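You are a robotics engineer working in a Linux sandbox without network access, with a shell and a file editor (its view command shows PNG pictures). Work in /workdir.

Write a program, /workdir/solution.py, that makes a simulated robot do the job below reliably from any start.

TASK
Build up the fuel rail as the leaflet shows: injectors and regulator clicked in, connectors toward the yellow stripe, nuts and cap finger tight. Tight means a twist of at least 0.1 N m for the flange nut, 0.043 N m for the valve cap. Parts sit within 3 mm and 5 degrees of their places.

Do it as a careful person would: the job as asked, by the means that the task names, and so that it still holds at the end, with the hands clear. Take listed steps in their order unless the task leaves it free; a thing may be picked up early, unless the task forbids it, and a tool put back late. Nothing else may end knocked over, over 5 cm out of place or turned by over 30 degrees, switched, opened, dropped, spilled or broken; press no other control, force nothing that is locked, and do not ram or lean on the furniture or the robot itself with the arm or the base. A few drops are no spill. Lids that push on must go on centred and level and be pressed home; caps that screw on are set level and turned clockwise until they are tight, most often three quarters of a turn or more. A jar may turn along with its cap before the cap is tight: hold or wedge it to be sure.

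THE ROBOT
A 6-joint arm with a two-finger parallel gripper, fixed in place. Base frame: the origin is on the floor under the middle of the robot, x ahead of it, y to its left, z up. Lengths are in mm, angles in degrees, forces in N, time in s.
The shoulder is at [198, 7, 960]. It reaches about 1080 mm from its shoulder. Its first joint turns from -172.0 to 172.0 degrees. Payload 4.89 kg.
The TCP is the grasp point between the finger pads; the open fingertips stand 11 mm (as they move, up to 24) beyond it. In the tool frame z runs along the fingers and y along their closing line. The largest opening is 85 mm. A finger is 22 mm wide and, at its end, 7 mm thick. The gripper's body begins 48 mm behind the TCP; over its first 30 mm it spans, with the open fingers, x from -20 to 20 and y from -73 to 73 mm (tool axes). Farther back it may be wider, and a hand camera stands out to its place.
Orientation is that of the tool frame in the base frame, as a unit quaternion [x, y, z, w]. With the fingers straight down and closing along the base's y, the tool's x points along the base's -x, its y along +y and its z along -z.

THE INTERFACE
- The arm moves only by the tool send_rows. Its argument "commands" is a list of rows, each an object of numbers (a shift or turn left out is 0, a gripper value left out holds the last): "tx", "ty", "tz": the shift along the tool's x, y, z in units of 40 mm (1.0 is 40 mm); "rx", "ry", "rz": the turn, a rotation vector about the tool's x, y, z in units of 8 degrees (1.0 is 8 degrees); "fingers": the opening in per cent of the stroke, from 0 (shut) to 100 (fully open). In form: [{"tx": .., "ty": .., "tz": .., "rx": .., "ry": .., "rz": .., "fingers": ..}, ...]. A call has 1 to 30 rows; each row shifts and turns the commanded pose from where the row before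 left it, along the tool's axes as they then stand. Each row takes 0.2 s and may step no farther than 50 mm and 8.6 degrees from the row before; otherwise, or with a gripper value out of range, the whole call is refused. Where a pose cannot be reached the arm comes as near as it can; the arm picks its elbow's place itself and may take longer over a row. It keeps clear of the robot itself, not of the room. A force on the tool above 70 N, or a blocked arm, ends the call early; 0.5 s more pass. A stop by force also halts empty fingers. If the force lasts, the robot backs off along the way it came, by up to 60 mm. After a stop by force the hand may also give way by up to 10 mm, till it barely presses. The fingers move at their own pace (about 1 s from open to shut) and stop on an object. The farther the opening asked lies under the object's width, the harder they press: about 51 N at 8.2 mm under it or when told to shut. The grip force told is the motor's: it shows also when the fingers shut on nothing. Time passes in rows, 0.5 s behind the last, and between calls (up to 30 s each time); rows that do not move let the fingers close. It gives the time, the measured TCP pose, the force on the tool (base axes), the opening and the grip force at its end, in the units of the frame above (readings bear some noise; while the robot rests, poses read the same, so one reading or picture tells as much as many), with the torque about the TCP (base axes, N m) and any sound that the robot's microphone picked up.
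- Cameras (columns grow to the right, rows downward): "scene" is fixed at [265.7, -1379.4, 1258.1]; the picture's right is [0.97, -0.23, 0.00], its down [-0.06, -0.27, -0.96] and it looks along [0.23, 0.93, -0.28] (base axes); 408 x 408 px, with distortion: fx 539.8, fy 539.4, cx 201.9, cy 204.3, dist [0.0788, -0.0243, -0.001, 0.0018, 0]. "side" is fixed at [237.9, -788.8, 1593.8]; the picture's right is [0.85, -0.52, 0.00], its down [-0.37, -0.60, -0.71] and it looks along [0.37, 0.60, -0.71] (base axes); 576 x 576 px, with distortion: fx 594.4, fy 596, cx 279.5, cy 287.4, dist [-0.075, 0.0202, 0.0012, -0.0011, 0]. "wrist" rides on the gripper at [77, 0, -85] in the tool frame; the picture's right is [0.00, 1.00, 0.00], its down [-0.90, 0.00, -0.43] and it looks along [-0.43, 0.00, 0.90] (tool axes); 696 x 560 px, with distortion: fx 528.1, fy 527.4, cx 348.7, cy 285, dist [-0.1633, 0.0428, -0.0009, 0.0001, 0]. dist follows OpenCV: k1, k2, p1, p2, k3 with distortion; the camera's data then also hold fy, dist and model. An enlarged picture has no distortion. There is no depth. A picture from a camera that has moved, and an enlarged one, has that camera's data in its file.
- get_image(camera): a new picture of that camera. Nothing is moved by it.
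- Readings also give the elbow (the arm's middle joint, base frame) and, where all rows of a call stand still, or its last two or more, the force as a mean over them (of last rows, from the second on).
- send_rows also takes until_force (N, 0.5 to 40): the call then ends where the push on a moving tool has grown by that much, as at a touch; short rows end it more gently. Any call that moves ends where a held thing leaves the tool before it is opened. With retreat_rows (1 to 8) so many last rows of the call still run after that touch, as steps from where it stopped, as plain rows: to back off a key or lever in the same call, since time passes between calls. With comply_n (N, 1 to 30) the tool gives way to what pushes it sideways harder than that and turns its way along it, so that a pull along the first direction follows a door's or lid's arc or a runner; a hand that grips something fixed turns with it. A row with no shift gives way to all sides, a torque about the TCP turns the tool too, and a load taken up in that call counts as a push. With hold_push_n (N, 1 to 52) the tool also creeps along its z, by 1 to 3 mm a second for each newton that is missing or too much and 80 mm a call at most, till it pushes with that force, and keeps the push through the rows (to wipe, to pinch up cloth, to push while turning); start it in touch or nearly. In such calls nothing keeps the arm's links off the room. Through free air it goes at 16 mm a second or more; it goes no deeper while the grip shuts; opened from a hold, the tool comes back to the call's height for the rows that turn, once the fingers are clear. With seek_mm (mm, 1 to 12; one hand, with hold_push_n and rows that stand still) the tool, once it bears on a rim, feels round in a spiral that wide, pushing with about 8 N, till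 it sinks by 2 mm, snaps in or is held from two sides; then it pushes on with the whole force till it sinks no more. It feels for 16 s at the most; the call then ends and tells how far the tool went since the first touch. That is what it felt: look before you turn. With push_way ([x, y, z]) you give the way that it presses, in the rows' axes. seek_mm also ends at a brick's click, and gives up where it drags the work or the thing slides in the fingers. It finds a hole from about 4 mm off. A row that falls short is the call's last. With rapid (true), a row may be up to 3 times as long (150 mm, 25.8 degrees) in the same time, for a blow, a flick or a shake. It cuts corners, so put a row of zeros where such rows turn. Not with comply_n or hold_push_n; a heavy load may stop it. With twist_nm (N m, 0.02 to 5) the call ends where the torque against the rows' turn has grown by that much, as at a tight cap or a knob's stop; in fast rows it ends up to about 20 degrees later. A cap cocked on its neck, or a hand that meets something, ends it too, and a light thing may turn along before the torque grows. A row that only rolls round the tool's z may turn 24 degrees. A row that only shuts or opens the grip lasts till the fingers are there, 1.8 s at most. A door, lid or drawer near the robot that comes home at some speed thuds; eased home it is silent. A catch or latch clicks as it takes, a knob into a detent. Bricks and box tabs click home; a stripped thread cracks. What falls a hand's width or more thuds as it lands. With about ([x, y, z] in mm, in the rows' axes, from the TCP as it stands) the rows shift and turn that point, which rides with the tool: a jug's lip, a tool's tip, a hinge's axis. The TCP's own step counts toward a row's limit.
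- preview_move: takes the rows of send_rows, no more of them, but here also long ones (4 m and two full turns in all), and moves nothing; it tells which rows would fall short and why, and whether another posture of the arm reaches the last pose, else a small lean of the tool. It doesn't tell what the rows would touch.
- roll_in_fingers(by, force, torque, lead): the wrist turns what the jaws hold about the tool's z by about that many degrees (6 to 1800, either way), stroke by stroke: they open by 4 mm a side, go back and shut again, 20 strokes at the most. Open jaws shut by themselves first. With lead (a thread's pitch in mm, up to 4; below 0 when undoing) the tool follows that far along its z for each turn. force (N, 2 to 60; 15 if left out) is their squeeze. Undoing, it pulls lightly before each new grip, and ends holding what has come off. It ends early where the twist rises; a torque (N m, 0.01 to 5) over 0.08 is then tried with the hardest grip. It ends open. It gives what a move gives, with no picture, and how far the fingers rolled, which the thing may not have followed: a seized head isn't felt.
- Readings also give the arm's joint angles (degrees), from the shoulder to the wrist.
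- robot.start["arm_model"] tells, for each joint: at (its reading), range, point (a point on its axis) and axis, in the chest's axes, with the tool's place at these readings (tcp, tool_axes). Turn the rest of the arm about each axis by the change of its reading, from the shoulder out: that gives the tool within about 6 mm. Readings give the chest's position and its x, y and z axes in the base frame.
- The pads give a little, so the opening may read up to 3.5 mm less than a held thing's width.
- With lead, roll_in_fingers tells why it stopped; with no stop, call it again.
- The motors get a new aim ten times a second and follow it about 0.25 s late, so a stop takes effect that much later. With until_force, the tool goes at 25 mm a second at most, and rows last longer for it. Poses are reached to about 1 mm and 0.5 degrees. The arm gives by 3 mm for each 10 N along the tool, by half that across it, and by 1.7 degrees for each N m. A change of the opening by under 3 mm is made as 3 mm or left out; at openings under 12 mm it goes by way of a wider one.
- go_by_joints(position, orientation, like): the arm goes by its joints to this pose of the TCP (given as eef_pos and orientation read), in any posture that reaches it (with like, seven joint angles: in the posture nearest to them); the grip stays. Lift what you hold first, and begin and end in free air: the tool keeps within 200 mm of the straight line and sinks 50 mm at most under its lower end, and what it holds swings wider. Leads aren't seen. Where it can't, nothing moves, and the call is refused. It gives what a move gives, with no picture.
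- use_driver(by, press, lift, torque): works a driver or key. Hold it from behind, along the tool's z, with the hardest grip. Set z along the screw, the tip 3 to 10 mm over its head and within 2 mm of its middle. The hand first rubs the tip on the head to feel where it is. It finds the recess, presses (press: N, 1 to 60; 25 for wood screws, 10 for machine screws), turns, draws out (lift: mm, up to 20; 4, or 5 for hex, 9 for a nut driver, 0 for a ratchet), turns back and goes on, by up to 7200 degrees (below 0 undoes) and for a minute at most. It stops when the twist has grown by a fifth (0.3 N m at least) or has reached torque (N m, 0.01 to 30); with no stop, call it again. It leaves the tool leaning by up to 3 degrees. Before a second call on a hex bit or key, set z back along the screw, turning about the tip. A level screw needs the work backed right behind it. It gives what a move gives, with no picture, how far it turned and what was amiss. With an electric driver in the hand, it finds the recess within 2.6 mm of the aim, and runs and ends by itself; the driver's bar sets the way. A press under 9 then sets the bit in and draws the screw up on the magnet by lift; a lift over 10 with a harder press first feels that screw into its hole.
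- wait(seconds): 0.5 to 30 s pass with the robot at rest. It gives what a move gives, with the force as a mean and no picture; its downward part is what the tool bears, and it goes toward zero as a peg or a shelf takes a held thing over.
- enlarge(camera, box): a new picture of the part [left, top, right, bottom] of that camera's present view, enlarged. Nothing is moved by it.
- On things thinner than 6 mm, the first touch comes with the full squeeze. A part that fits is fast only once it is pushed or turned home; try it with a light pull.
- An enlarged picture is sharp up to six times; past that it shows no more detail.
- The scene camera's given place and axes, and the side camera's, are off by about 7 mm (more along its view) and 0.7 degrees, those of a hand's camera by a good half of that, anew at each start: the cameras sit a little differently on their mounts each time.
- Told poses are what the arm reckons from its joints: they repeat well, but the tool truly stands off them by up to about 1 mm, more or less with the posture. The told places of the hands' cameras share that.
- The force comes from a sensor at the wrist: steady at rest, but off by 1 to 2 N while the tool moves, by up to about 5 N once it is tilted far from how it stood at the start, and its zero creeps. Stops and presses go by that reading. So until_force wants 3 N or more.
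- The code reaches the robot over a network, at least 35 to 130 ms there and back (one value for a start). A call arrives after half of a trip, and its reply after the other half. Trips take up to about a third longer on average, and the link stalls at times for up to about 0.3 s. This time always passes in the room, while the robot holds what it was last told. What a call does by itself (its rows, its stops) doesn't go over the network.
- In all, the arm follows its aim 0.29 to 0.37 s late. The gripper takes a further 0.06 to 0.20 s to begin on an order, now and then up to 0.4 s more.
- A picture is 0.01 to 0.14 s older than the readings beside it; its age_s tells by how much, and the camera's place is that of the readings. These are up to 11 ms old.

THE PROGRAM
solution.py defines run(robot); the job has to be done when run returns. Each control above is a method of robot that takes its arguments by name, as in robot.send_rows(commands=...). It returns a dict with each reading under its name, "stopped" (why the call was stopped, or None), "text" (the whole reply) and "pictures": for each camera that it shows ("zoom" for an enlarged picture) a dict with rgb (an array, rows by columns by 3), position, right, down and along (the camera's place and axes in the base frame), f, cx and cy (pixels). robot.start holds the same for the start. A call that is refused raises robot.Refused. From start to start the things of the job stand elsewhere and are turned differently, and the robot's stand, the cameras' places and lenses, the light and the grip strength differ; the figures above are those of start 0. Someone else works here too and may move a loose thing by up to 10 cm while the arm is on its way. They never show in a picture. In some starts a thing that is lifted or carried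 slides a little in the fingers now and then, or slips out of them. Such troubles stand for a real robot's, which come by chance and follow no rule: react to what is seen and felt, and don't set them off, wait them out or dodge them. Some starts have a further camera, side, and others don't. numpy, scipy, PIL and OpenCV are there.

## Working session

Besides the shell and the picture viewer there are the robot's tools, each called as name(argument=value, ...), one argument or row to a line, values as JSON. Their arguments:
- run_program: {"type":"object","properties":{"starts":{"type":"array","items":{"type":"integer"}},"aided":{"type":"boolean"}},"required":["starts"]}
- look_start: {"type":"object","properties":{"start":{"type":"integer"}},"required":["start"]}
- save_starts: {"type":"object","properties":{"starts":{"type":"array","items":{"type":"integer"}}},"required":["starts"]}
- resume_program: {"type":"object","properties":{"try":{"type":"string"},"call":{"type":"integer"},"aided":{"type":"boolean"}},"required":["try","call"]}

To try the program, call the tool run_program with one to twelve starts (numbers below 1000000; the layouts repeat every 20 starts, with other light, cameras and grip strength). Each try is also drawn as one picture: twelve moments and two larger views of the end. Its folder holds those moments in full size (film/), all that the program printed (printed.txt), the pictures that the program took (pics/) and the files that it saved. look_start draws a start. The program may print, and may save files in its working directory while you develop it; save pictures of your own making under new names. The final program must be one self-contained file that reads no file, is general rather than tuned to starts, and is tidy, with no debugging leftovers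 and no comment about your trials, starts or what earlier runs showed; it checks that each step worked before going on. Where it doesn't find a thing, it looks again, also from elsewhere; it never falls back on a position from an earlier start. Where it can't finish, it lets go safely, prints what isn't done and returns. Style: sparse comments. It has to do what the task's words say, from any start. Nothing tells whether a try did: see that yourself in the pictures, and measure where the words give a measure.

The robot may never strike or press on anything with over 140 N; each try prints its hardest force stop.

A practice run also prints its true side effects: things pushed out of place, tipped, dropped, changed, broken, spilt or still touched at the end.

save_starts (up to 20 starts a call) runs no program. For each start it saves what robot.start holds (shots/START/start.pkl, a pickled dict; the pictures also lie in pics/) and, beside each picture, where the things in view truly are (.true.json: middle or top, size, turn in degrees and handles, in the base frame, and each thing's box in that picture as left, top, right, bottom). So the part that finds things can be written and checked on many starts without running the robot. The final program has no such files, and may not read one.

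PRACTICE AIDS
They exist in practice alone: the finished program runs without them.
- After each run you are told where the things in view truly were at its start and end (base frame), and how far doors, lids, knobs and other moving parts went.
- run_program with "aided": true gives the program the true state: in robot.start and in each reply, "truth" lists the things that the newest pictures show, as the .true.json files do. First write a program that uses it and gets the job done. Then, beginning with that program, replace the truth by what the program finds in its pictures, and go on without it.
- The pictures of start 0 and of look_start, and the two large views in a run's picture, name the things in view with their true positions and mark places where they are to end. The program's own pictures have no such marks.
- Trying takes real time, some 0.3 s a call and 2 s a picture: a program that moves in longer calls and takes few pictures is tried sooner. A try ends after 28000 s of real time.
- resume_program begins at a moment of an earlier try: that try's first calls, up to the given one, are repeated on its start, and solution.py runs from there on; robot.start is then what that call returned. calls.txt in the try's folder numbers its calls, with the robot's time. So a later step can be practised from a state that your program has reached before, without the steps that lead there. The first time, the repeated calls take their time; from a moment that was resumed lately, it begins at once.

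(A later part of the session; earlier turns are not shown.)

View /tmp/a.png

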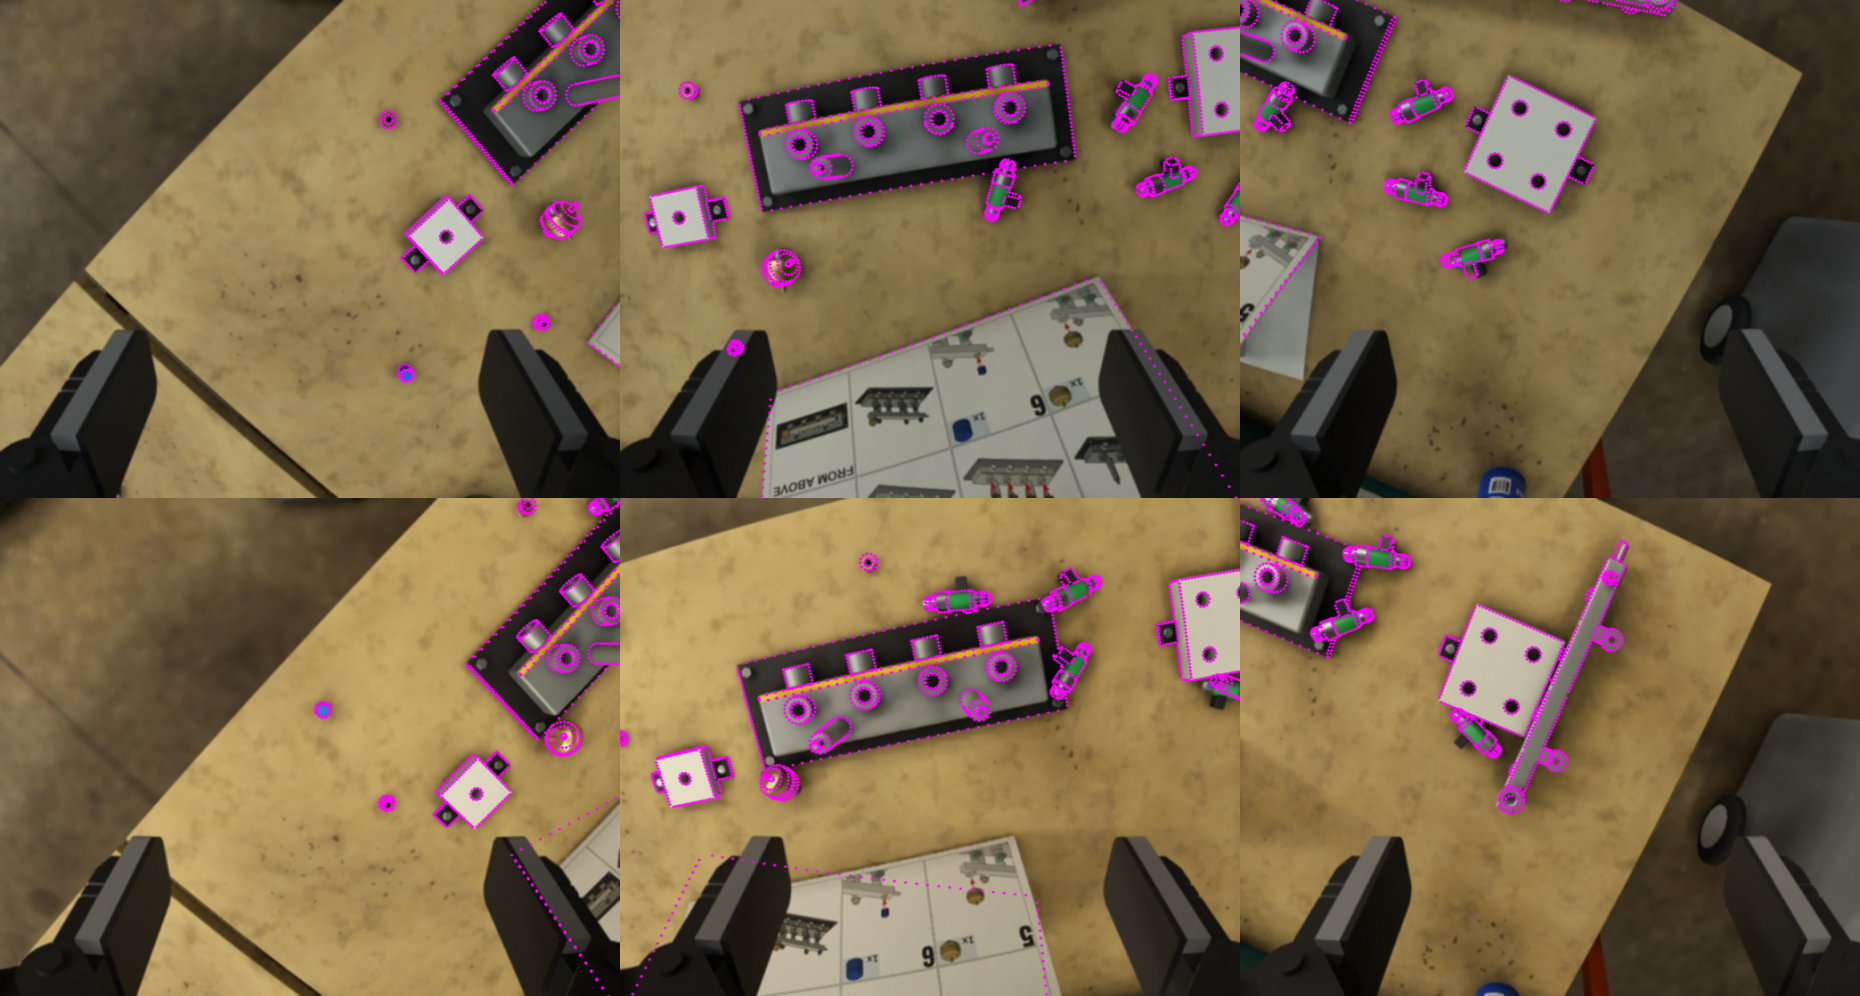

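```bash
cd /workdir && ls -la . src dev runs && wc -l src/*.py
```

```text
.:
total 48
drwxr-xr-x  8 agent agent 4096 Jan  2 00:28 .
drwxr-xr-x 22 root  root  4096 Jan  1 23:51 ..
drwxr-xr-x  2 agent agent 4096 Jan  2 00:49 dev
drwxr-xr-x  2 agent agent 4096 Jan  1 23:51 pics
drwxr-xr-x 17 agent agent 4096 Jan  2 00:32 runs
drwxr-xr-x 22 agent agent 4096 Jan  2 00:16 shots
-rw-r--r--  1 agent agent 9856 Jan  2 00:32 solution.py
drwxr-xr-x  2 agent agent 4096 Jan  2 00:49 src
drwxr-xr-x  3 agent agent 4096 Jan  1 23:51 start0

dev:
total 36
drwxr-xr-x 2 agent agent 4096 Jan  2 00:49 .
drwxr-xr-x 8 agent agent 4096 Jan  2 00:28 ..
-rw-r--r-- 1 agent agent 2749 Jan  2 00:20 base.py
-rw-r--r-- 1 agent agent 1705 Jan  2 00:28 collect1.py
-rw-r--r-- 1 agent agent 3606 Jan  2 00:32 collect2.py
-rw-r--r-- 1 agent agent 7298 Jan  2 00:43 dims.py
-rw-r--r-- 1 agent agent 1137 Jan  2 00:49 lib.py
-rw-r--r-- 1 agent agent  573 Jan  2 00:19 mont.py

runs:
total 68
drwxr-xr-x 17 agent agent 4096 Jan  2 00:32 .
drwxr-xr-x  8 agent agent 4096 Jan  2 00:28 ..
drwxr-xr-x  4 agent agent 4096 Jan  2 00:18 002_start0
drwxr-xr-x  4 agent agent 4096 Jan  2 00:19 003_start0
drwxr-xr-x  4 agent agent 4096 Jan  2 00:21 004_start0
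drwxr-xr-x  4 agent agent 4096 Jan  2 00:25 005_start0
drwxr-xr-x  4 agent agent 4096 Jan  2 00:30 006_start0
drwxr-xr-x  4 agent agent 4096 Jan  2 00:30 006_start1
drwxr-xr-x  4 agent agent 4096 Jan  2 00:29 006_start2
drwxr-xr-x  4 agent agent 4096 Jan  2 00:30 006_start3
drwxr-xr-x  4 agent agent 4096 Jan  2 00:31 006_start4
drwxr-xr-x  4 agent agent 4096 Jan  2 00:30 006_start5
drwxr-xr-x  4 agent agent 4096 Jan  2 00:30 006_start6
drwxr-xr-x  4 agent agent 4096 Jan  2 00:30 006_start7
drwxr-xr-x  4 agent agent 4096 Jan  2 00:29 006_start8
drwxr-xr-x  4 agent agent 4096 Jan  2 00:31 006_start9
drwxr-xr-x  4 agent agent 4096 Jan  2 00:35 007_start0

src:
total 60
drwxr-xr-x 2 agent agent  4096 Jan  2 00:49 .
drwxr-xr-x 8 agent agent  4096 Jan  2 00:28 ..
-rw-r--r-- 1 agent agent  2622 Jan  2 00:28 a_geom.py
-rw-r--r-- 1 agent agent  8227 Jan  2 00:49 b_solids.py
-rw-r--r-- 1 agent agent  9035 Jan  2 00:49 c_parts.py
-rw-r--r-- 1 agent agent  3553 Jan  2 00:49 d_kin.py
-rw-r--r-- 1 agent agent  7715 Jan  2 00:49 e_vision.py
-rw-r--r-- 1 agent agent 11840 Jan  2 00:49 f_find.py
  101 src/a_geom.py
  158 src/b_solids.py
  213 src/c_parts.py
   68 src/d_kin.py
  153 src/e_vision.py
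  228 src/f_find.py
  921 total
```

```bash
cd /workdir && cat src/a_geom.py src/b_solids.py src/c_parts.py
```

```text
"""Builds up the fuel rail: injectors, rail, flange nuts, regulator, valve cap.

Parts are found by colour in the hand camera's pictures and measured by fitting solid models
to their edges. Parts that lie on their side are stood up in the white blocks and taken anew
from above. Lengths are in mm, angles in degrees, poses are 4 x 4 matrices.
"""
from dataclasses import dataclass
from functools import lru_cache
from itertools import product

import cv2
import numpy as np
from scipy.spatial.transform import Rotation

X, Y, Z = np.eye(3)


class Trouble(Exception):
    """A step did not work out."""


# ---------------------------------------------------------------- geometry

def norm(v):
    return float(np.linalg.norm(v))


def unit(v):
    v = np.asarray(v, float)
    return v / np.maximum(np.linalg.norm(v, axis=-1, keepdims=True), 1e-9)


def frame(axes=np.eye(3), origin=(0, 0, 0)):
    pose = np.eye(4)
    pose[:3, :3], pose[:3, 3] = axes, origin
    return pose


def shift(v):
    return frame(origin=v)


def spin(axis, angle):
    return frame(Rotation.from_rotvec(unit(axis) * angle, degrees=True).as_matrix())


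def nudge(step):
    return frame(Rotation.from_rotvec(step[3:6], degrees=True).as_matrix(), step[:3])


def inverse(pose):
    return frame(pose[:3, :3].T, -pose[:3, :3].T @ pose[:3, 3])


def carry(pose, points):
    return np.asarray(points, float) @ pose[:3, :3].T + pose[:3, 3]


def pointing(z, x=None, origin=(0, 0, 0)):
    """The frame with this z axis whose x axis is nearest to x."""
    z = unit(z)
    if x is None or norm(np.cross(z, x)) < 1e-6:
        x = X if abs(z[0]) < 0.9 else Y
    y = unit(np.cross(z, x))
    return frame(np.column_stack([np.cross(y, z), y, z]), origin)


def turn_of(pose):
    return Rotation.from_matrix(pose[:3, :3]).as_rotvec(degrees=True)


def difference(a, b):
    """Shift and turn from pose a to pose b, in the axes of a."""
    step = inverse(a) @ b
    return np.r_[step[:3, 3], turn_of(step)]


def angle_between(a, b):
    return float(np.degrees(np.arccos(np.clip(unit(a) @ unit(b), -1, 1))))


def heading(angle):
    a = np.radians(angle)
    return np.stack([np.cos(a), np.sin(a), np.zeros_like(a)], -1)


def bearing(v):
    return float(np.degrees(np.arctan2(v[1], v[0])))


def wrap(angle, period=360.0):
    return (angle + period / 2) % period - period / 2


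def straight(a, b, step=10.0, turn=4.0):
    """Poses on the straight way from a to b, without a."""
    d = difference(a, b)
    n = int(max(1, np.ceil(norm(d[:3]) / step), np.ceil(norm(d[3:]) / turn)))
    return [a @ nudge(d * i / n) for i in range(1, n + 1)]


# ---------------------------------------------------------------- solid models

NOTHING, STEEL, GREEN, BLUE, BRASS, BLACK, WHITE, YELLOW = range(8)
FACES = 18


@dataclass
class Solids:
    """Convex bodies, each with its faces (normal, offset), corners, a ball around it and its stuff."""
    faces: np.ndarray
    corners: np.ndarray
    balls: np.ndarray
    stuff: np.ndarray

    def at(self, pose):
        normals = self.faces[..., :3] @ pose[:3, :3].T
        offsets = self.faces[..., 3] + normals @ pose[:3, 3]
        balls = np.c_[carry(pose, self.balls[:, :3]), self.balls[:, 3]]
        return Solids(np.concatenate([normals, offsets[..., None]], -1), carry(pose, self.corners), balls, self.stuff)

    def only(self, keep):
        return Solids(self.faces[keep], self.corners[keep], self.balls[keep], self.stuff[keep])

    def near(self, point, radius):
        return self.only((self.faces[..., :3] @ point - self.faces[..., 3]).max(1) < radius)

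    @staticmethod
    def join(parts):
        empty = np.zeros((0, FACES, 4)), np.zeros((0, 2 * FACES, 3)), np.zeros((0, 4)), np.zeros(0, int)
        return Solids(*map(np.concatenate, zip(empty, *((p.faces, p.corners, p.balls, p.stuff) for p in parts))))

    def cast(self, eye, rays):
        """How far each ray gets, and the stuff that it meets there."""
        centres = self.balls[:, :3] - eye
        aside = (centres ** 2).sum(1) - (rays @ centres.T) ** 2
        ray, body = np.nonzero(aside < self.balls[:, 3] ** 2)
        faces = self.faces[body]
        rate = np.einsum('nfk,nk->nf', faces[..., :3], rays[ray])
        rate[np.abs(rate) < 1e-9] = 1e-9
        t = (faces[..., 3] - faces[..., :3] @ eye) / rate
        enter, leave = np.where(rate < 0, t, -1e9).max(1), np.where(rate > 0, t, 1e9).min(1)
        order = np.flatnonzero((enter < leave) & (enter > 0))
        order = order[np.argsort(-enter[order])]
        depth, stuff = np.full(len(rays), np.inf), np.full(len(rays), NOTHING)
        depth[ray[order]], stuff[ray[order]] = enter[order], self.stuff[body[order]]
        return depth, stuff

    def clearance(self, points, radius=0.0, far=15.0):
        """The least gap between the bodies and balls around some points, up to far."""
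        low, high = self.corners.min(1) - far - radius, self.corners.max(1) + far + radius
        least = far
        for body in np.flatnonzero(np.all((low < points.max(0)) & (high > points.min(0)), axis=1)):
            close = points[np.all((points > low[body]) & (points < high[body]), axis=1)]
            gaps = (close @ self.faces[body, :, :3].T - self.faces[body, :, 3]).max(1)
            least = min(least, np.min(gaps, initial=np.inf) - radius)
        return float(least)


class Shape:
    """A thing in its own frame: bodies, the edges that a camera sees, and points on its skin."""

    def __init__(self, grain=3.0):
        self.grain = grain
        self.bodies, self.lines, self.rings, self.cones, self.patches = [], [], [], [], []

    def body(self, lower, upper, stuff, place):
        """The body between two polygons with their corners counter-clockwise."""
        lower, upper = carry(place, lower), carry(place, upper)
        sides = unit(np.cross(np.roll(lower, -1, 0) - lower, upper - lower))
        axis = unit(np.cross(lower[1] - lower[0], lower[2] - lower[1]))
        normals = np.vstack([sides, -axis, axis])
        offsets = (normals * np.vstack([lower, lower[0], upper[0]])).sum(1)
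        corners = np.vstack([lower, upper])
        middle = corners.mean(0)
        ball = np.r_[middle, np.linalg.norm(corners - middle, axis=1).max()]
        faces, corners = np.resize(np.c_[normals, offsets], (1, FACES, 4)), np.resize(corners, (1, 2 * FACES, 3))
        self.bodies.append(Solids(faces, corners, ball[None], np.array([stuff])))
        pitch = max(self.grain, ball[3] / 12)
        for a, b, c, d, normal in zip(lower, np.roll(lower, -1, 0), upper, np.roll(upper, -1, 0), sides):
            self.patch(a, b, c, d, normal, stuff, pitch)
        for polygon, normal in ((lower, -axis), (upper, axis)):
            half = len(polygon) // 2
            for i in range(half - 1):
                self.patch(polygon[i], polygon[i + 1], polygon[-1 - i], polygon[-2 - i], normal, stuff, pitch)
        return lower, upper

    def patch(self, a, b, c, d, normal, stuff, pitch):
        wide, long = (norm(b - a) + norm(d - c)) / 2, (norm(c - a) + norm(d - b)) / 2
        n, m = (max(1, round(size / pitch)) for size in (wide, long))
        u, v = (g.reshape(-1, 1) for g in np.meshgrid((np.arange(n) + 0.5) / n, (np.arange(m) + 0.5) / m))
        points = (a + u * (b - a)) * (1 - v) + (c + u * (d - c)) * v
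        self.patches.append(np.c_[points, np.tile([*normal, stuff, wide * long / (n * m)], (n * m, 1))])

    def prism(self, outline, z0, z1, stuff, place=np.eye(4), edges=True):
        outline = np.asarray(outline, float)
        lower, upper = self.body(*(np.c_[outline, np.full(len(outline), z)] for z in (z0, z1)), stuff, place)
        if edges:
            for a, b in ((lower, np.roll(lower, -1, 0)), (upper, np.roll(upper, -1, 0)), (lower, upper)):
                self.lines += zip(a, b)

    def box(self, xs, ys, zs, stuff, place=np.eye(4), edges=True):
        (x0, x1), (y0, y1) = sorted(xs), sorted(ys)
        self.prism([(x0, y0), (x1, y0), (x1, y1), (x0, y1)], *zs, stuff, place, edges)

    def hexagon(self, flats, z0, z1, stuff, place=np.eye(4), edges=True):
        self.prism(flats / np.sqrt(3) * heading(np.arange(0, 360, 60))[:, :2], z0, z1, stuff, place, edges)

    def turned(self, profile, stuff, place=np.eye(4), edges=True):
        """A body of revolution through the points (radius, height)."""
        circle = heading(np.arange(FACES - 2) * 360 / (FACES - 2))
        for (r0, z0), (r1, z1) in zip(profile, profile[1:]):
            self.body(r0 * circle + z0 * Z, r1 * circle + z1 * Z, stuff, place)
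            if edges:
                self.cones.append((place, r0, z0, r1, z1))
        for r, z in profile if edges else ():
            self.ring(r, z, place)

    def ring(self, radius, z, place=np.eye(4), sunk=0.0):
        self.rings.append((place @ shift(z * Z), radius, sunk))

    def hole(self, radius, z, place=np.eye(4)):
        self.turned([(radius, z - 0.1), (radius, z + 0.05)], BLACK, place, edges=False)
        self.ring(radius, z, place)

    def done(self):
        self.solids = Solids.join(self.bodies)
        skin = np.vstack(self.patches)
        outside = skin[:, :3] + 0.3 * skin[:, 3:6]
        gaps = (np.einsum('bfk,nk->nbf', self.solids.faces[..., :3], outside) - self.solids.faces[..., 3]).max(2)
        self.skin = skin[gaps.min(1) > 0]
        corners = self.solids.corners.reshape(-1, 3)
        self.middle = (corners.min(0) + corners.max(0)) / 2
        self.radius = np.linalg.norm(corners - self.middle, axis=1).max()
        points = np.vstack([corners, self.skin[:, :3]])
        self.points = points[np.unique(np.round(points / self.grain), axis=0, return_index=True)[1]]
        return self

    def edges(self, eye, pitch):
        """Rows (point, tangent, sunk) on every edge and on the outlines seen from the eye."""
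        lines = list(self.lines)
        for place, r0, z0, r1, z1 in self.cones:
            e = carry(inverse(place), eye)
            cosine = (r0 + (r1 - r0) / (z1 - z0) * (e[2] - z0)) / max(np.hypot(e[0], e[1]), 1e-6)
            if abs(cosine) < 1:
                for way in heading(bearing(e) + np.degrees(np.arccos(cosine)) * np.array([-1, 1])):
                    lines.append(carry(place, [r0 * way + z0 * Z, r1 * way + z1 * Z]))
        rows = [np.zeros((0, 7))]
        for a, b in lines:
            n = min(round(norm(b - a) / pitch), 30)
            u = (np.arange(n)[:, None] + 1) / (n + 1)
            rows.append(np.c_[a + u * (b - a), np.tile([*unit(b - a), 0], (n, 1))])
        for place, radius, sunk in self.rings:
            angles = np.linspace(0, 360, int(np.clip(6.3 * radius / pitch, 8, 60)), endpoint=False)
            tangents = heading(angles + 90) @ place[:3, :3].T
            rows.append(np.c_[carry(place, radius * heading(angles)), tangents, np.full(len(angles), sunk)])
        return np.vstack(rows)


# ---------------------------------------------------------------- the things of the job

# The manifold's frame lies on the bench, with x along the bores and -y toward the stripe.
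BORES = (-105, -35, 35, 105)
STUDS = ((-70, 28), (70, 28))
BOSS_TOP, POST_TOP, STUD_TOP = 52.0, 125.0, 144.0
# The rail's frame lies under its cups.
EAR_UNDER, EAR_TOP = 29.5, 34.0
PORT_X, PORT_TOP, VALVE_X, VALVE_BASE, VALVE_TOP = 127.0, 46.0, -125.0, 38.0, 44.5
INJECTOR_STUB, REGULATOR_STUB = 13.2, 10.0
BENCH = 740.0           # a first guess at the bench's height, until it is measured
WORK_AREA = (680, 400)  # how far from the manifold parts are sought
OPEN = 85.2
MOUNT = pointing([-0.4302, 0, 0.9028], Y, [76.3, -1.2, -84.7])


def manifold_shape(fine=True):
    s = Shape(5)
    s.box((-174.7, 174.7), (-61.7, 61.7), (0, 7.7), BLACK)
    s.box((-150, 150), (-23, 45), (7.7, 36), STEEL, edges=False)
    s.box((-148.2, 148.2), (-22.7, -16.5), (36, 36.3), YELLOW)
    for x, y in product((-165, 165), (-52, 52)):
        s.turned([(6.5, 7.7), (6.5, 12)], STEEL, shift([x, y, 0]), edges=False)
    for x in BORES:
        place = shift([x, 0, 0])
        s.turned([(13.9, 36), (13.9, BOSS_TOP)], STEEL, place, fine)
        s.turned([(13.6, 23), (13.6, 43.9)], STEEL, place @ shift(22 * Z) @ spin(X, 90), fine)
        if fine:
            s.ring(8.4, BOSS_TOP, place)
            s.ring(7.2, BOSS_TOP - 1.3, place, sunk=2)
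    for x, y in STUDS:
        s.turned([(11, 36), (9, POST_TOP)], STEEL, shift([x, y, 0]), fine)
        s.turned([(3.95, POST_TOP), (3.95, STUD_TOP - 0.8), (3.3, STUD_TOP)], STEEL, shift([x, y, 0]), fine)
    return s.done()


def block_shape(half_x, half_y, height, holes, radius):
    s = Shape(5)
    s.box((-half_x, half_x), (-half_y, half_y), (0, height), WHITE)
    for x, y in holes:
        s.hole(radius, height, shift([x, y, 0]))
    for way in (-1, 1):
        s.box((way * half_x, way * (half_x + 21.9)), (-11.9, 11.9), (0, 2.7), BLACK)
        s.turned([(4.7, 2.7), (4.7, 6)], STEEL, shift([way * (half_x + 12), 0, 0]), edges=False)
    return s.done()


def leaflet_shape():
    s = Shape(10)
    s.box((-210, 210), (0, 3), (0, 298), STEEL, spin(X, -27.5))
    return s.done()


def injector_shape():
    s = Shape(2)
    s.turned([(5.1, 0), (7.05, 2.5), (7.05, 5.2)], STEEL)
    s.turned([(7.15, 5.2), (7.15, 7.35)], BLUE)
    s.turned([(7.05, 7.35), (7.05, INJECTOR_STUB)], STEEL)
    s.turned([(10.5, INJECTOR_STUB), (10.5, 25.4)], STEEL)
    s.turned([(9.5, 25.4), (9.5, 49.5), (6.5, 53.45)], GREEN)
    s.turned([(6.5, 53.45), (6.5, 60.3)], STEEL)
    s.turned([(6.75, 60.3), (6.75, 62.4)], BLUE)
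    s.turned([(6.5, 62.4), (6.5, 64.55), (4, 68)], STEEL)
    s.box((6.5, 23.9), (-6.75, 6.75), (35.3, 46.6), BLACK)
    return s.done()


def rail_shape():
    s = Shape(3)
    for x in (-145, -72.5, 0, 72.5):
        s.box((x, x + 72.5), (-9.6, 9.6), (13.2, 33.8), STEEL, edges=False)
        s.lines += [(np.array([x, y, z]), np.array([x + 72.5, y, z])) for y, z in product((-9.5, 9.5), (13.3, 33.7))]
    for x, z in product((-144.6, 144.6), (13.3, 33.7)):
        s.lines.append((np.array([x, -9, z]), np.array([x, 9, z])))
    for x in BORES:
        s.turned([(11.4, 0), (11.4, 13.2)], STEEL, shift([x, 0, 0]))
    for x, y in STUDS:
        s.turned([(11, EAR_UNDER), (11, EAR_TOP)], STEEL, shift([x, y, 0]))
        s.ring(4.55, EAR_TOP, shift([x, y, 0]))
        s.box((x - 8, x + 8), (9.6, y - 7), (EAR_UNDER, EAR_TOP), STEEL)
    s.turned([(12.9, 33.8), (12.9, PORT_TOP - 0.3)], STEEL, shift(PORT_X * X))
    s.ring(7.2, PORT_TOP - 0.3, shift(PORT_X * X))
    s.hexagon(12.2, 33.8, VALVE_BASE, BRASS, shift(VALVE_X * X))
    s.turned([(3.75, VALVE_BASE), (3.75, VALVE_TOP - 0.8), (3.3, VALVE_TOP)], BRASS, shift(VALVE_X * X))
    s.turned([(4, 145), (4, 165)], STEEL, shift(23.5 * Z) @ spin(Y, -90))
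    return s.done()


def regulator_shape():
    s = Shape(2.5)
    s.turned([(4, 0), (6, 2), (6, REGULATOR_STUB)], STEEL)
    s.turned([(15.9, REGULATOR_STUB), (17.8, 12.5), (17.8, 21.5)], BRASS)
    s.turned([(18.6, 21.5), (18.6, 24.5)], BRASS)
    s.turned([(17.8, 24.5), (17.8, 34), (11.9, 40)], BRASS)
    s.turned([(2.5, 40), (2.5, 50)], BRASS)
    return s.done()


def nut_shape():
    s = Shape(1.5)
    s.turned([(8.85, 0), (8.85, 1.8)], BRASS)
    s.hexagon(13, 1.8, 10.3, BRASS)
    s.hole(4.3, 10.3)
    s.hole(4.3, 0, spin(X, 180))
    return s.done()


def cap_shape():
    s = Shape(2)
    s.turned([(7.85, 0), (7.85, 15), (6.9, 16)], BLUE)
    s.hole(4, 0, spin(X, 180))
    return s.done()


def fingertip(gap):
    """How far the fingertips stand beyond the TCP at this opening."""
    return np.sqrt(57.5 ** 2 - (gap / 2 - 5.7) ** 2) - 32.5


def pads_shape(gap):
    s = Shape(3)
    tip = fingertip(gap) + 0.45
    for way in (-1, 1):
        inner, outer = way * (gap / 2 + 0.15), way * (gap / 2 + 6.7)
        s.box((-11, 11), (inner, outer), (tip - 37.5, tip), BLACK, edges=False)
        s.lines += [(np.array([x, y, tip - 34]), np.array([x, y, tip - 6])) for x, y in product((-11, 11), (inner, outer))]
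        s.lines.append((np.array([-7, inner, tip]), np.array([7, inner, tip])))
    return s.done()


@lru_cache(None)
def hand_shape(gap):
    s = Shape(4)
    g, tip = gap / 2, fingertip(gap)
    for side in (np.eye(4), spin(Z, 180)):
        s.box((-11, 11), (g, g + 7.5), (tip - 37.5, tip), BLACK, side)
        flat = side @ pointing(X, Y)
        s.prism([(g + 5, tip - 5), (g + 5, tip - 45), (g + 30, tip - 45), (g + 13.5, tip - 5)], -7.5, 7.5, BLACK, flat)
        s.prism([(g + 1, tip - 38), (g + 1, tip - 56), (g + 33, tip - 56), (g + 33, tip - 44), (g + 15, tip - 38)],
                -14, 14, BLACK, flat)
        s.prism([(g + 1, tip - 50), (8, -96), (66, -96), (68 + g / 7, -56 - g / 2), (g + 33, tip - 50)], -20, 20, BLACK, flat)
    s.box((-20, 20), (-25, 25), (-101, -47), BLACK)
    s.grain = 8
    s.turned([(39, -200), (39, -100)], BLACK)
    s.box((-56, -30), (-18, 18), (-123, -82), BLACK)
    s.box((-18, 18), (-18, 18), (-32, 2), BLACK, MOUNT)
    s.box((-10, 10), (18, 60), (-24, -10), BLACK, MOUNT)
    s.grain = 4
    return s.done()


def turns(yaws, tilts=(0,), rolls=(0,)):
    return Rotation.from_euler('ZYZ', list(product(yaws, tilts, rolls)), degrees=True).as_matrix()


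def lying(tilt, roll, shape):
    """The pose in which a shape rests on a level top at the origin, tipped and rolled like this."""
    pose = spin(Y, tilt) @ spin(Z, roll) @ shift(-shape.middle)
    return shift(-carry(pose, shape.points)[:, 2].min() * Z) @ pose


@dataclass(eq=False)
class Kind:
    name: str
    shape: Shape
    mark: int           # the stuff by which it is spotted
    anchor: tuple       # the middle of that patch
    area: tuple         # the least and most that is seen of it, in mm2
    turns: np.ndarray   # how it may be turned
    rests: tuple = ()   # tilts and rolls in which it can be laid on the bench
    period: float = 360  # it looks the same when turned by this about z; 0 if round
    upright: bool = False


SMALL_HOLES, LARGE_HOLES = ((0, 0),), tuple(product((-25, 25), (-30, 30)))
SMALL_TOP, LARGE_TOP = 17.7, 22.0
MANIFOLD = Kind('manifold', manifold_shape(), YELLOW, (0, -19.5, 36), (500, 3500), turns(range(0, 360, 2)), upright=True)
LARGE_BLOCK = Kind('injector block', block_shape(50, 55, LARGE_TOP, LARGE_HOLES, 7.7), WHITE, (0, 0, 22),
                   (6000, 18000), turns(range(0, 180, 5)), upright=True)
SMALL_BLOCK = Kind('regulator block', block_shape(30, 30, SMALL_TOP, SMALL_HOLES, 7), WHITE, (0, 0, 18),
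                   (2000, 6000), turns(range(0, 180, 5)), upright=True)
LEAFLET = Kind('leaflet', leaflet_shape(), STEEL, (0, 0, 0), (0, 0), turns([0]), upright=True)
INJECTOR = Kind('injector', injector_shape(), GREEN, (0, 0, 38), (90, 1500),
                turns(range(0, 360, 15), (5, 30, 55, 75, 90, 105, 125, 175), range(0, 360, 30)), ((92, 81), (92, -81)))
RAIL = Kind('rail', rail_shape(), BRASS, (VALVE_X, 0, 39), (25, 260),
            Rotation.from_euler('ZX', list(product(range(0, 360, 3), (0, 90, -60, -150))), degrees=True).as_matrix(),
            ((0, 0),))
REGULATOR = Kind('regulator', regulator_shape(), BRASS, (0, 0, 25), (450, 1900),
                 turns(range(0, 360, 12), range(0, 181, 12)), ((90, 0),), period=0)
NUT = Kind('flange nut', nut_shape(), BRASS, (0, 0, 5), (70, 420),
           np.vstack([turns(range(0, 60, 10), (0, 180)), turns(range(0, 360, 15), (104,), (30,))]),
           ((0, 0), (104, 30)), period=60)
CAP = Kind('valve cap', cap_shape(), BLUE, (0, 0, 8), (110, 520),
           np.vstack([turns([0], (0, 180)), turns(range(0, 360, 15), (90,))]), ((0, 0), (90, 0)), period=0)
NEEDED = {INJECTOR: 4, RAIL: 1, REGULATOR: 1, NUT: 2, CAP: 1}


@dataclass(eq=False)
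class Thing:
    kind: Kind
    pose: np.ndarray
    quality: float = 0.0
    fitted: bool = False

    @property
    def middle(self):
        return carry(self.pose, self.kind.shape.middle)

    @property
    def solids(self):
        return self.kind.shape.solids.at(self.pose)
```

```bash
cd /workdir && cat src/d_kin.py src/e_vision.py
```

```text
# ---------------------------------------------------------------- the arm

class Kinematics:
    """The six joints, in the posture with the elbow up and the wrist bent down."""

    def __init__(self, start):
        model = start['arm_model']
        point, axis = np.array(model['point']), np.array(model['axis'])
        self.limits = np.delete(np.array(model['range']), 2, axis=0)
        self.base = np.array(start['chest position']) + point[0]
        flat = point - np.outer(point @ axis[1], axis[1])
        self.upper, self.fore = norm(flat[3] - flat[2]), norm(flat[4] - flat[3])
        self.hand = float((model['tcp'] - point[5]) @ axis[6])
        self.wrist = float((point[4] - model['tcp']) @ axis[5])
        self.aside = float((model['tcp'] - point[0] - self.hand * axis[6]) @ axis[1])

    def chain(self, joints):
        """The tool's pose, the elbow, the wrist's first joint and that joint's axis."""
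        pan, lift, bend, nod, swing, roll = np.radians(joints)
        out, side = heading(joints[0]), heading(joints[0] + 90)
        elbow = self.base + self.upper * (np.sin(lift) * out + np.cos(lift) * Z)
        wrist = elbow + self.fore * (np.sin(lift + bend) * out + np.cos(lift + bend) * Z)
        pitch = lift + bend - nod
        link = np.cos(pitch) * out - np.sin(pitch) * Z
        z = -(np.sin(pitch) * out + np.cos(pitch) * Z) * np.sin(swing) + side * np.cos(swing)
        x = -link * np.cos(roll) - np.cross(z, link) * np.sin(roll)
        origin = wrist + self.aside * side + self.wrist * link + self.hand * z
        return frame(np.column_stack([x, np.cross(z, x), z]), origin), elbow, wrist, side

    def pose(self, joints):
        return self.chain(joints)[0]

    def solve(self, pose, spare=4.0):
        """The joint angles for a pose, or None where it is out of easy reach."""
        x, z = pose[:3, 0], pose[:3, 2]
        centre = pose[:3, 3] - self.hand * z - self.base
        reach = np.hypot(centre[0], centre[1])
        if reach < 2 * self.aside:
            return None
        pan = bearing(centre) - np.degrees(np.arcsin(self.aside / reach))
        out, side = heading(pan), heading(pan + 90)
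        swing = np.arccos(np.clip(z @ side, -1, 1))
        pitch = np.arctan2(-z @ out, -z[2])
        link = np.cos(pitch) * out - np.sin(pitch) * Z
        wrist = centre - self.wrist * link
        r, h = wrist @ out, wrist[2]
        cosine = (r * r + h * h - self.upper ** 2 - self.fore ** 2) / (2 * self.upper * self.fore)
        if abs(cosine) > 1 or np.sin(swing) < 0.42:
            return None
        bend = np.arccos(cosine)
        lift = np.arctan2(r, h) - np.arctan2(self.fore * np.sin(bend), self.upper + self.fore * cosine)
        roll = np.arctan2(-x @ np.cross(z, link), -x @ link)
        joints = np.r_[pan, np.degrees([lift, bend, lift + bend - pitch, swing, roll])]
        margin = spare * np.array([1, 1, 4, 1, 1, 1])
        if np.any(joints < self.limits[:, 0] + margin) or np.any(joints > self.limits[:, 1] - margin):
            return None
        return joints

    def links(self, joints):
        """Points along the middle of the forearm and the wrist."""
        pose, elbow, wrist, side = self.chain(joints)
        second = wrist + self.aside * side
        third = pose[:3, 3] - self.hand * pose[:3, 2]
        rods = [(elbow, wrist, 10), (wrist - 15 * side, second, 5), (second - 15 * unit(third - second), third, 4),
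                (third - 15 * pose[:3, 2], third + 40 * pose[:3, 2], 3)]
        return np.vstack([np.linspace(*rod) for rod in rods])


# ---------------------------------------------------------------- pictures

def ramp(value, low, high):
    return np.clip((value - low) / (high - low), 0, 1)


def shades(rgb):
    """Brightness, warmth and greenness; the last two hardly depend on the light's strength."""
    red, green, blue = np.moveaxis(np.log(np.asarray(rgb, np.float32) + 8), -1, 0)
    return np.stack([(red + green + blue) / 3, (red + green) / 2 - blue, green - red])


def bench_shade(rgb):
    """The shade of the bench top: that of most of the bright, warm pixels."""
    light, warmth, _ = shade = shades(cv2.blur(rgb, (3, 3)))
    return np.median(shade[:, (warmth > 0.3) & (light >= np.percentile(light[warmth > 0.3], 60))], axis=1)


def tints_of(rgb, bench):
    """For each stuff, how much each pixel looks like it."""
    light, warmth, greenness = shades(rgb) - bench[:, None, None]
    green = ramp(greenness, 0.25, 0.6) * ramp(warmth + greenness / 2, -0.6, -0.3)
    blue = ramp(-warmth, 0.65, 1.0) * (1 - green)
    grey = ramp(-warmth, 0.08, 0.33) * (1 - green) * (1 - blue)
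    brass = ramp(warmth, 0.06, 0.28) * (1 - green)
    wood = (1 - green) * (1 - blue) * (1 - grey) * (1 - brass)
    tints = {NOTHING: wood, STEEL: grey, GREEN: green, BLUE: blue, BRASS: brass, BLACK: -light / 0.9,
             WHITE: (light - 2 * np.maximum(warmth, -0.5) / 3) / 0.5, YELLOW: ramp(warmth, 0.2, 0.7) * (1 - green)}
    return {stuff: tint.astype(np.float32) for stuff, tint in tints.items()}


class View:
    """A picture with its lens, the told place of its camera and the place of the tool."""

    def __init__(self, picture, bench, offset, tool, gap):
        self.rgb = cv2.GaussianBlur(np.asarray(picture['rgb'], np.float32), (0, 0), 0.8)
        self.told = pointing(picture['along'], picture['right'], picture['position'])
        self.camera, self.tool, self.gap = self.told @ offset, tool, gap
        hand = hand_shape(round(gap)).solids
        self.hand = hand.only(hand.balls[:, 2] > -80).at(tool)
        self.focal = np.array([picture['f'], picture.get('fy', picture['f'])])
        self.centre = np.array([picture['cx'], picture['cy']])
        self.dist = np.array(picture.get('dist', np.zeros(5)), float)
        self.size = np.array(self.rgb.shape[1::-1])
        self.tints = tints_of(self.rgb, bench)

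    @property
    def eye(self):
        return self.camera[:3, 3]

    def project(self, points, camera=None):
        camera = self.camera if camera is None else camera
        local = (points - camera[:3, 3]) @ camera[:3, :3]
        flat = np.clip(local[..., :2] / np.maximum(local[..., 2:], 1e-3), -1.2, 1.2)
        k1, k2, p1, p2, k3 = self.dist
        x, y = flat[..., 0], flat[..., 1]
        r2 = x * x + y * y
        gain = 1 + r2 * (k1 + r2 * (k2 + r2 * k3))
        bent = np.stack([x * gain + 2 * p1 * x * y + p2 * (r2 + 2 * x * x),
                         y * gain + 2 * p2 * x * y + p1 * (r2 + 2 * y * y)], -1)
        return bent * self.focal + self.centre

    def ray(self, pixel):
        matrix = np.array([[self.focal[0], 0, self.centre[0]], [0, self.focal[1], self.centre[1]], [0, 0, 1]])
        flat = cv2.undistortPoints(np.array(pixel, float).reshape(1, 1, 2), matrix, self.dist)
        return unit(self.camera[:3, :3] @ np.r_[flat.ravel(), 1])

    def on_level(self, pixel, z):
        ray = self.ray(pixel)
        return self.eye + ray * (z - self.eye[2]) / min(ray[2], -0.05)

    def shows(self, pixels, border=2):
        return np.all((pixels >= border) & (pixels <= self.size - 1 - border), axis=-1)


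def sample(image, pixels):
    return cv2.remap(image, pixels.astype(np.float32), None, cv2.INTER_LINEAR, borderMode=cv2.BORDER_REPLICATE)


@dataclass
class Match:
    """Edge points of a shape, and the lines in a picture on which they were found."""
    view: View
    points: np.ndarray
    normals: np.ndarray
    offsets: np.ndarray
    weights: np.ndarray
    scale: float
    sought: float

    def misses(self, pose, camera=None):
        pixels = self.view.project(carry(pose, self.points), camera)
        return ((pixels * self.normals).sum(1) - self.offsets) / self.scale


def match_edges(view, shape, pose, others, reach):
    """Seeks the shape's visible edges in a picture, up to reach (mm) from where the pose puts them."""
    scale = view.focal[0] / max(norm(carry(pose, shape.solids.balls[:, :3].mean(0)) - view.eye), 50)
    rows = shape.edges(carry(inverse(pose), view.eye), max(0.7, 5 / scale))
    rows = rows[view.shows(view.project(carry(pose, rows[:, :3])), 4)]
    points, tangents = carry(pose, rows[:, :3]), rows[:, 3:6] @ pose[:3, :3].T
    distance, rays = np.linalg.norm(points - view.eye, axis=1), unit(points - view.eye)
    across = unit(np.cross(rays, tangents))
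    solids = Solids.join([shape.solids.at(pose), others])
    sides = [solids.cast(view.eye, unit(points + way * 0.6 * across - view.eye)) for way in (-1, 1)]
    hidden = solids.cast(view.eye, rays)[0] < distance - 0.5 - 2 * rows[:, 6]
    keep = ~hidden & (np.abs((rays * tangents).sum(1)) < 0.95)
    if keep.sum() < 5:
        return Match(view, np.zeros((0, 3)), np.zeros((0, 2)), np.zeros(0), np.zeros(0), scale, 0.0)
    rows, points, tangents, across = rows[keep], points[keep], tangents[keep], across[keep]
    before, after = sides[0][1][keep], sides[1][1][keep]

    pixels = view.project(points)
    along = unit(view.project(points + 0.1 * tangents) - pixels)
    normals = along[:, ::-1] * [1, -1]
    normals *= np.sign(((view.project(points + 0.1 * across) - pixels) * normals).sum(1))[:, None]
    span = max(2.0, reach * scale)
    steps = np.arange(-int(span) - 4, int(span) + 5)
    grid = pixels[:, None] + steps[:, None] * normals[:, None]
    colours = np.sqrt(sum(sample(view.rgb, grid + k * along[:, None]) for k in (-1.5, 0, 1.5)) / 3 + 10)
    slope = np.linalg.norm(np.gradient(colours, axis=1), axis=2)
    slope[~view.shows(grid)] = 0

    known = ((before > STEEL) | (after > STEEL)) & (before != after)
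    fall, apart = np.zeros_like(slope), int(np.clip(0.5 * scale, 2, 4))
    for stuff in (set(before) | set(after)) - {NOTHING}:
        tint = sample(view.tints[stuff], grid)
        sign = ((before == stuff).astype(float) - (after == stuff)) * np.where(known & (stuff == STEEL), 0, 1)
        fall += sign[:, None] * (np.roll(tint, apart, 1) - np.roll(tint, -apart, 1))
    gate = np.clip(np.where(known, 0.12, np.where(before == after, 1, 0.6))[:, None] + 1.5 * fall, 0.01, 1)
    peak = (slope >= np.roll(slope, 1, 1)) & (slope > np.roll(slope, -1, 1)) & (np.abs(steps) <= span)
    strength = peak * gate * slope / (slope + 0.5)
    best = np.argmax(strength * np.exp(-(steps / span) ** 2), 1).clip(1, len(steps) - 2)
    i = np.arange(len(best))
    left, top, right = slope[i, best - 1], slope[i, best], slope[i, best + 1]
    found = steps[best] + np.clip(0.5 * (left - right) / np.minimum(left - 2 * top + right, -1e-6), -1, 1)
    worth = np.where(known, 1.0, 0.5)
    weights = worth * np.clip(2.5 * (strength[i, best] - 0.1), 0, 1)
    return Match(view, rows[:, :3], normals, (pixels * normals).sum(1) + found, weights, scale, worth.sum())


def least_squares(misses, weights, spread, tolerance, start):
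    """Robust Gauss-Newton for parameters that are expected near zero, within their spread."""
    x = start.copy()
    for _ in range(4):
        r = misses(x)
        jacobian = np.column_stack([(misses(x + 1e-3 * e) - r) / 1e-3 for e in np.eye(len(x))])
        w = weights / (1 + (r / tolerance) ** 2) ** 2 / (3 * tolerance) ** 2
        x -= np.linalg.solve(jacobian.T @ (w[:, None] * jacobian) + np.diag(1 / spread ** 2),
                             jacobian.T @ (w * r) + x / spread ** 2)
    return x
```

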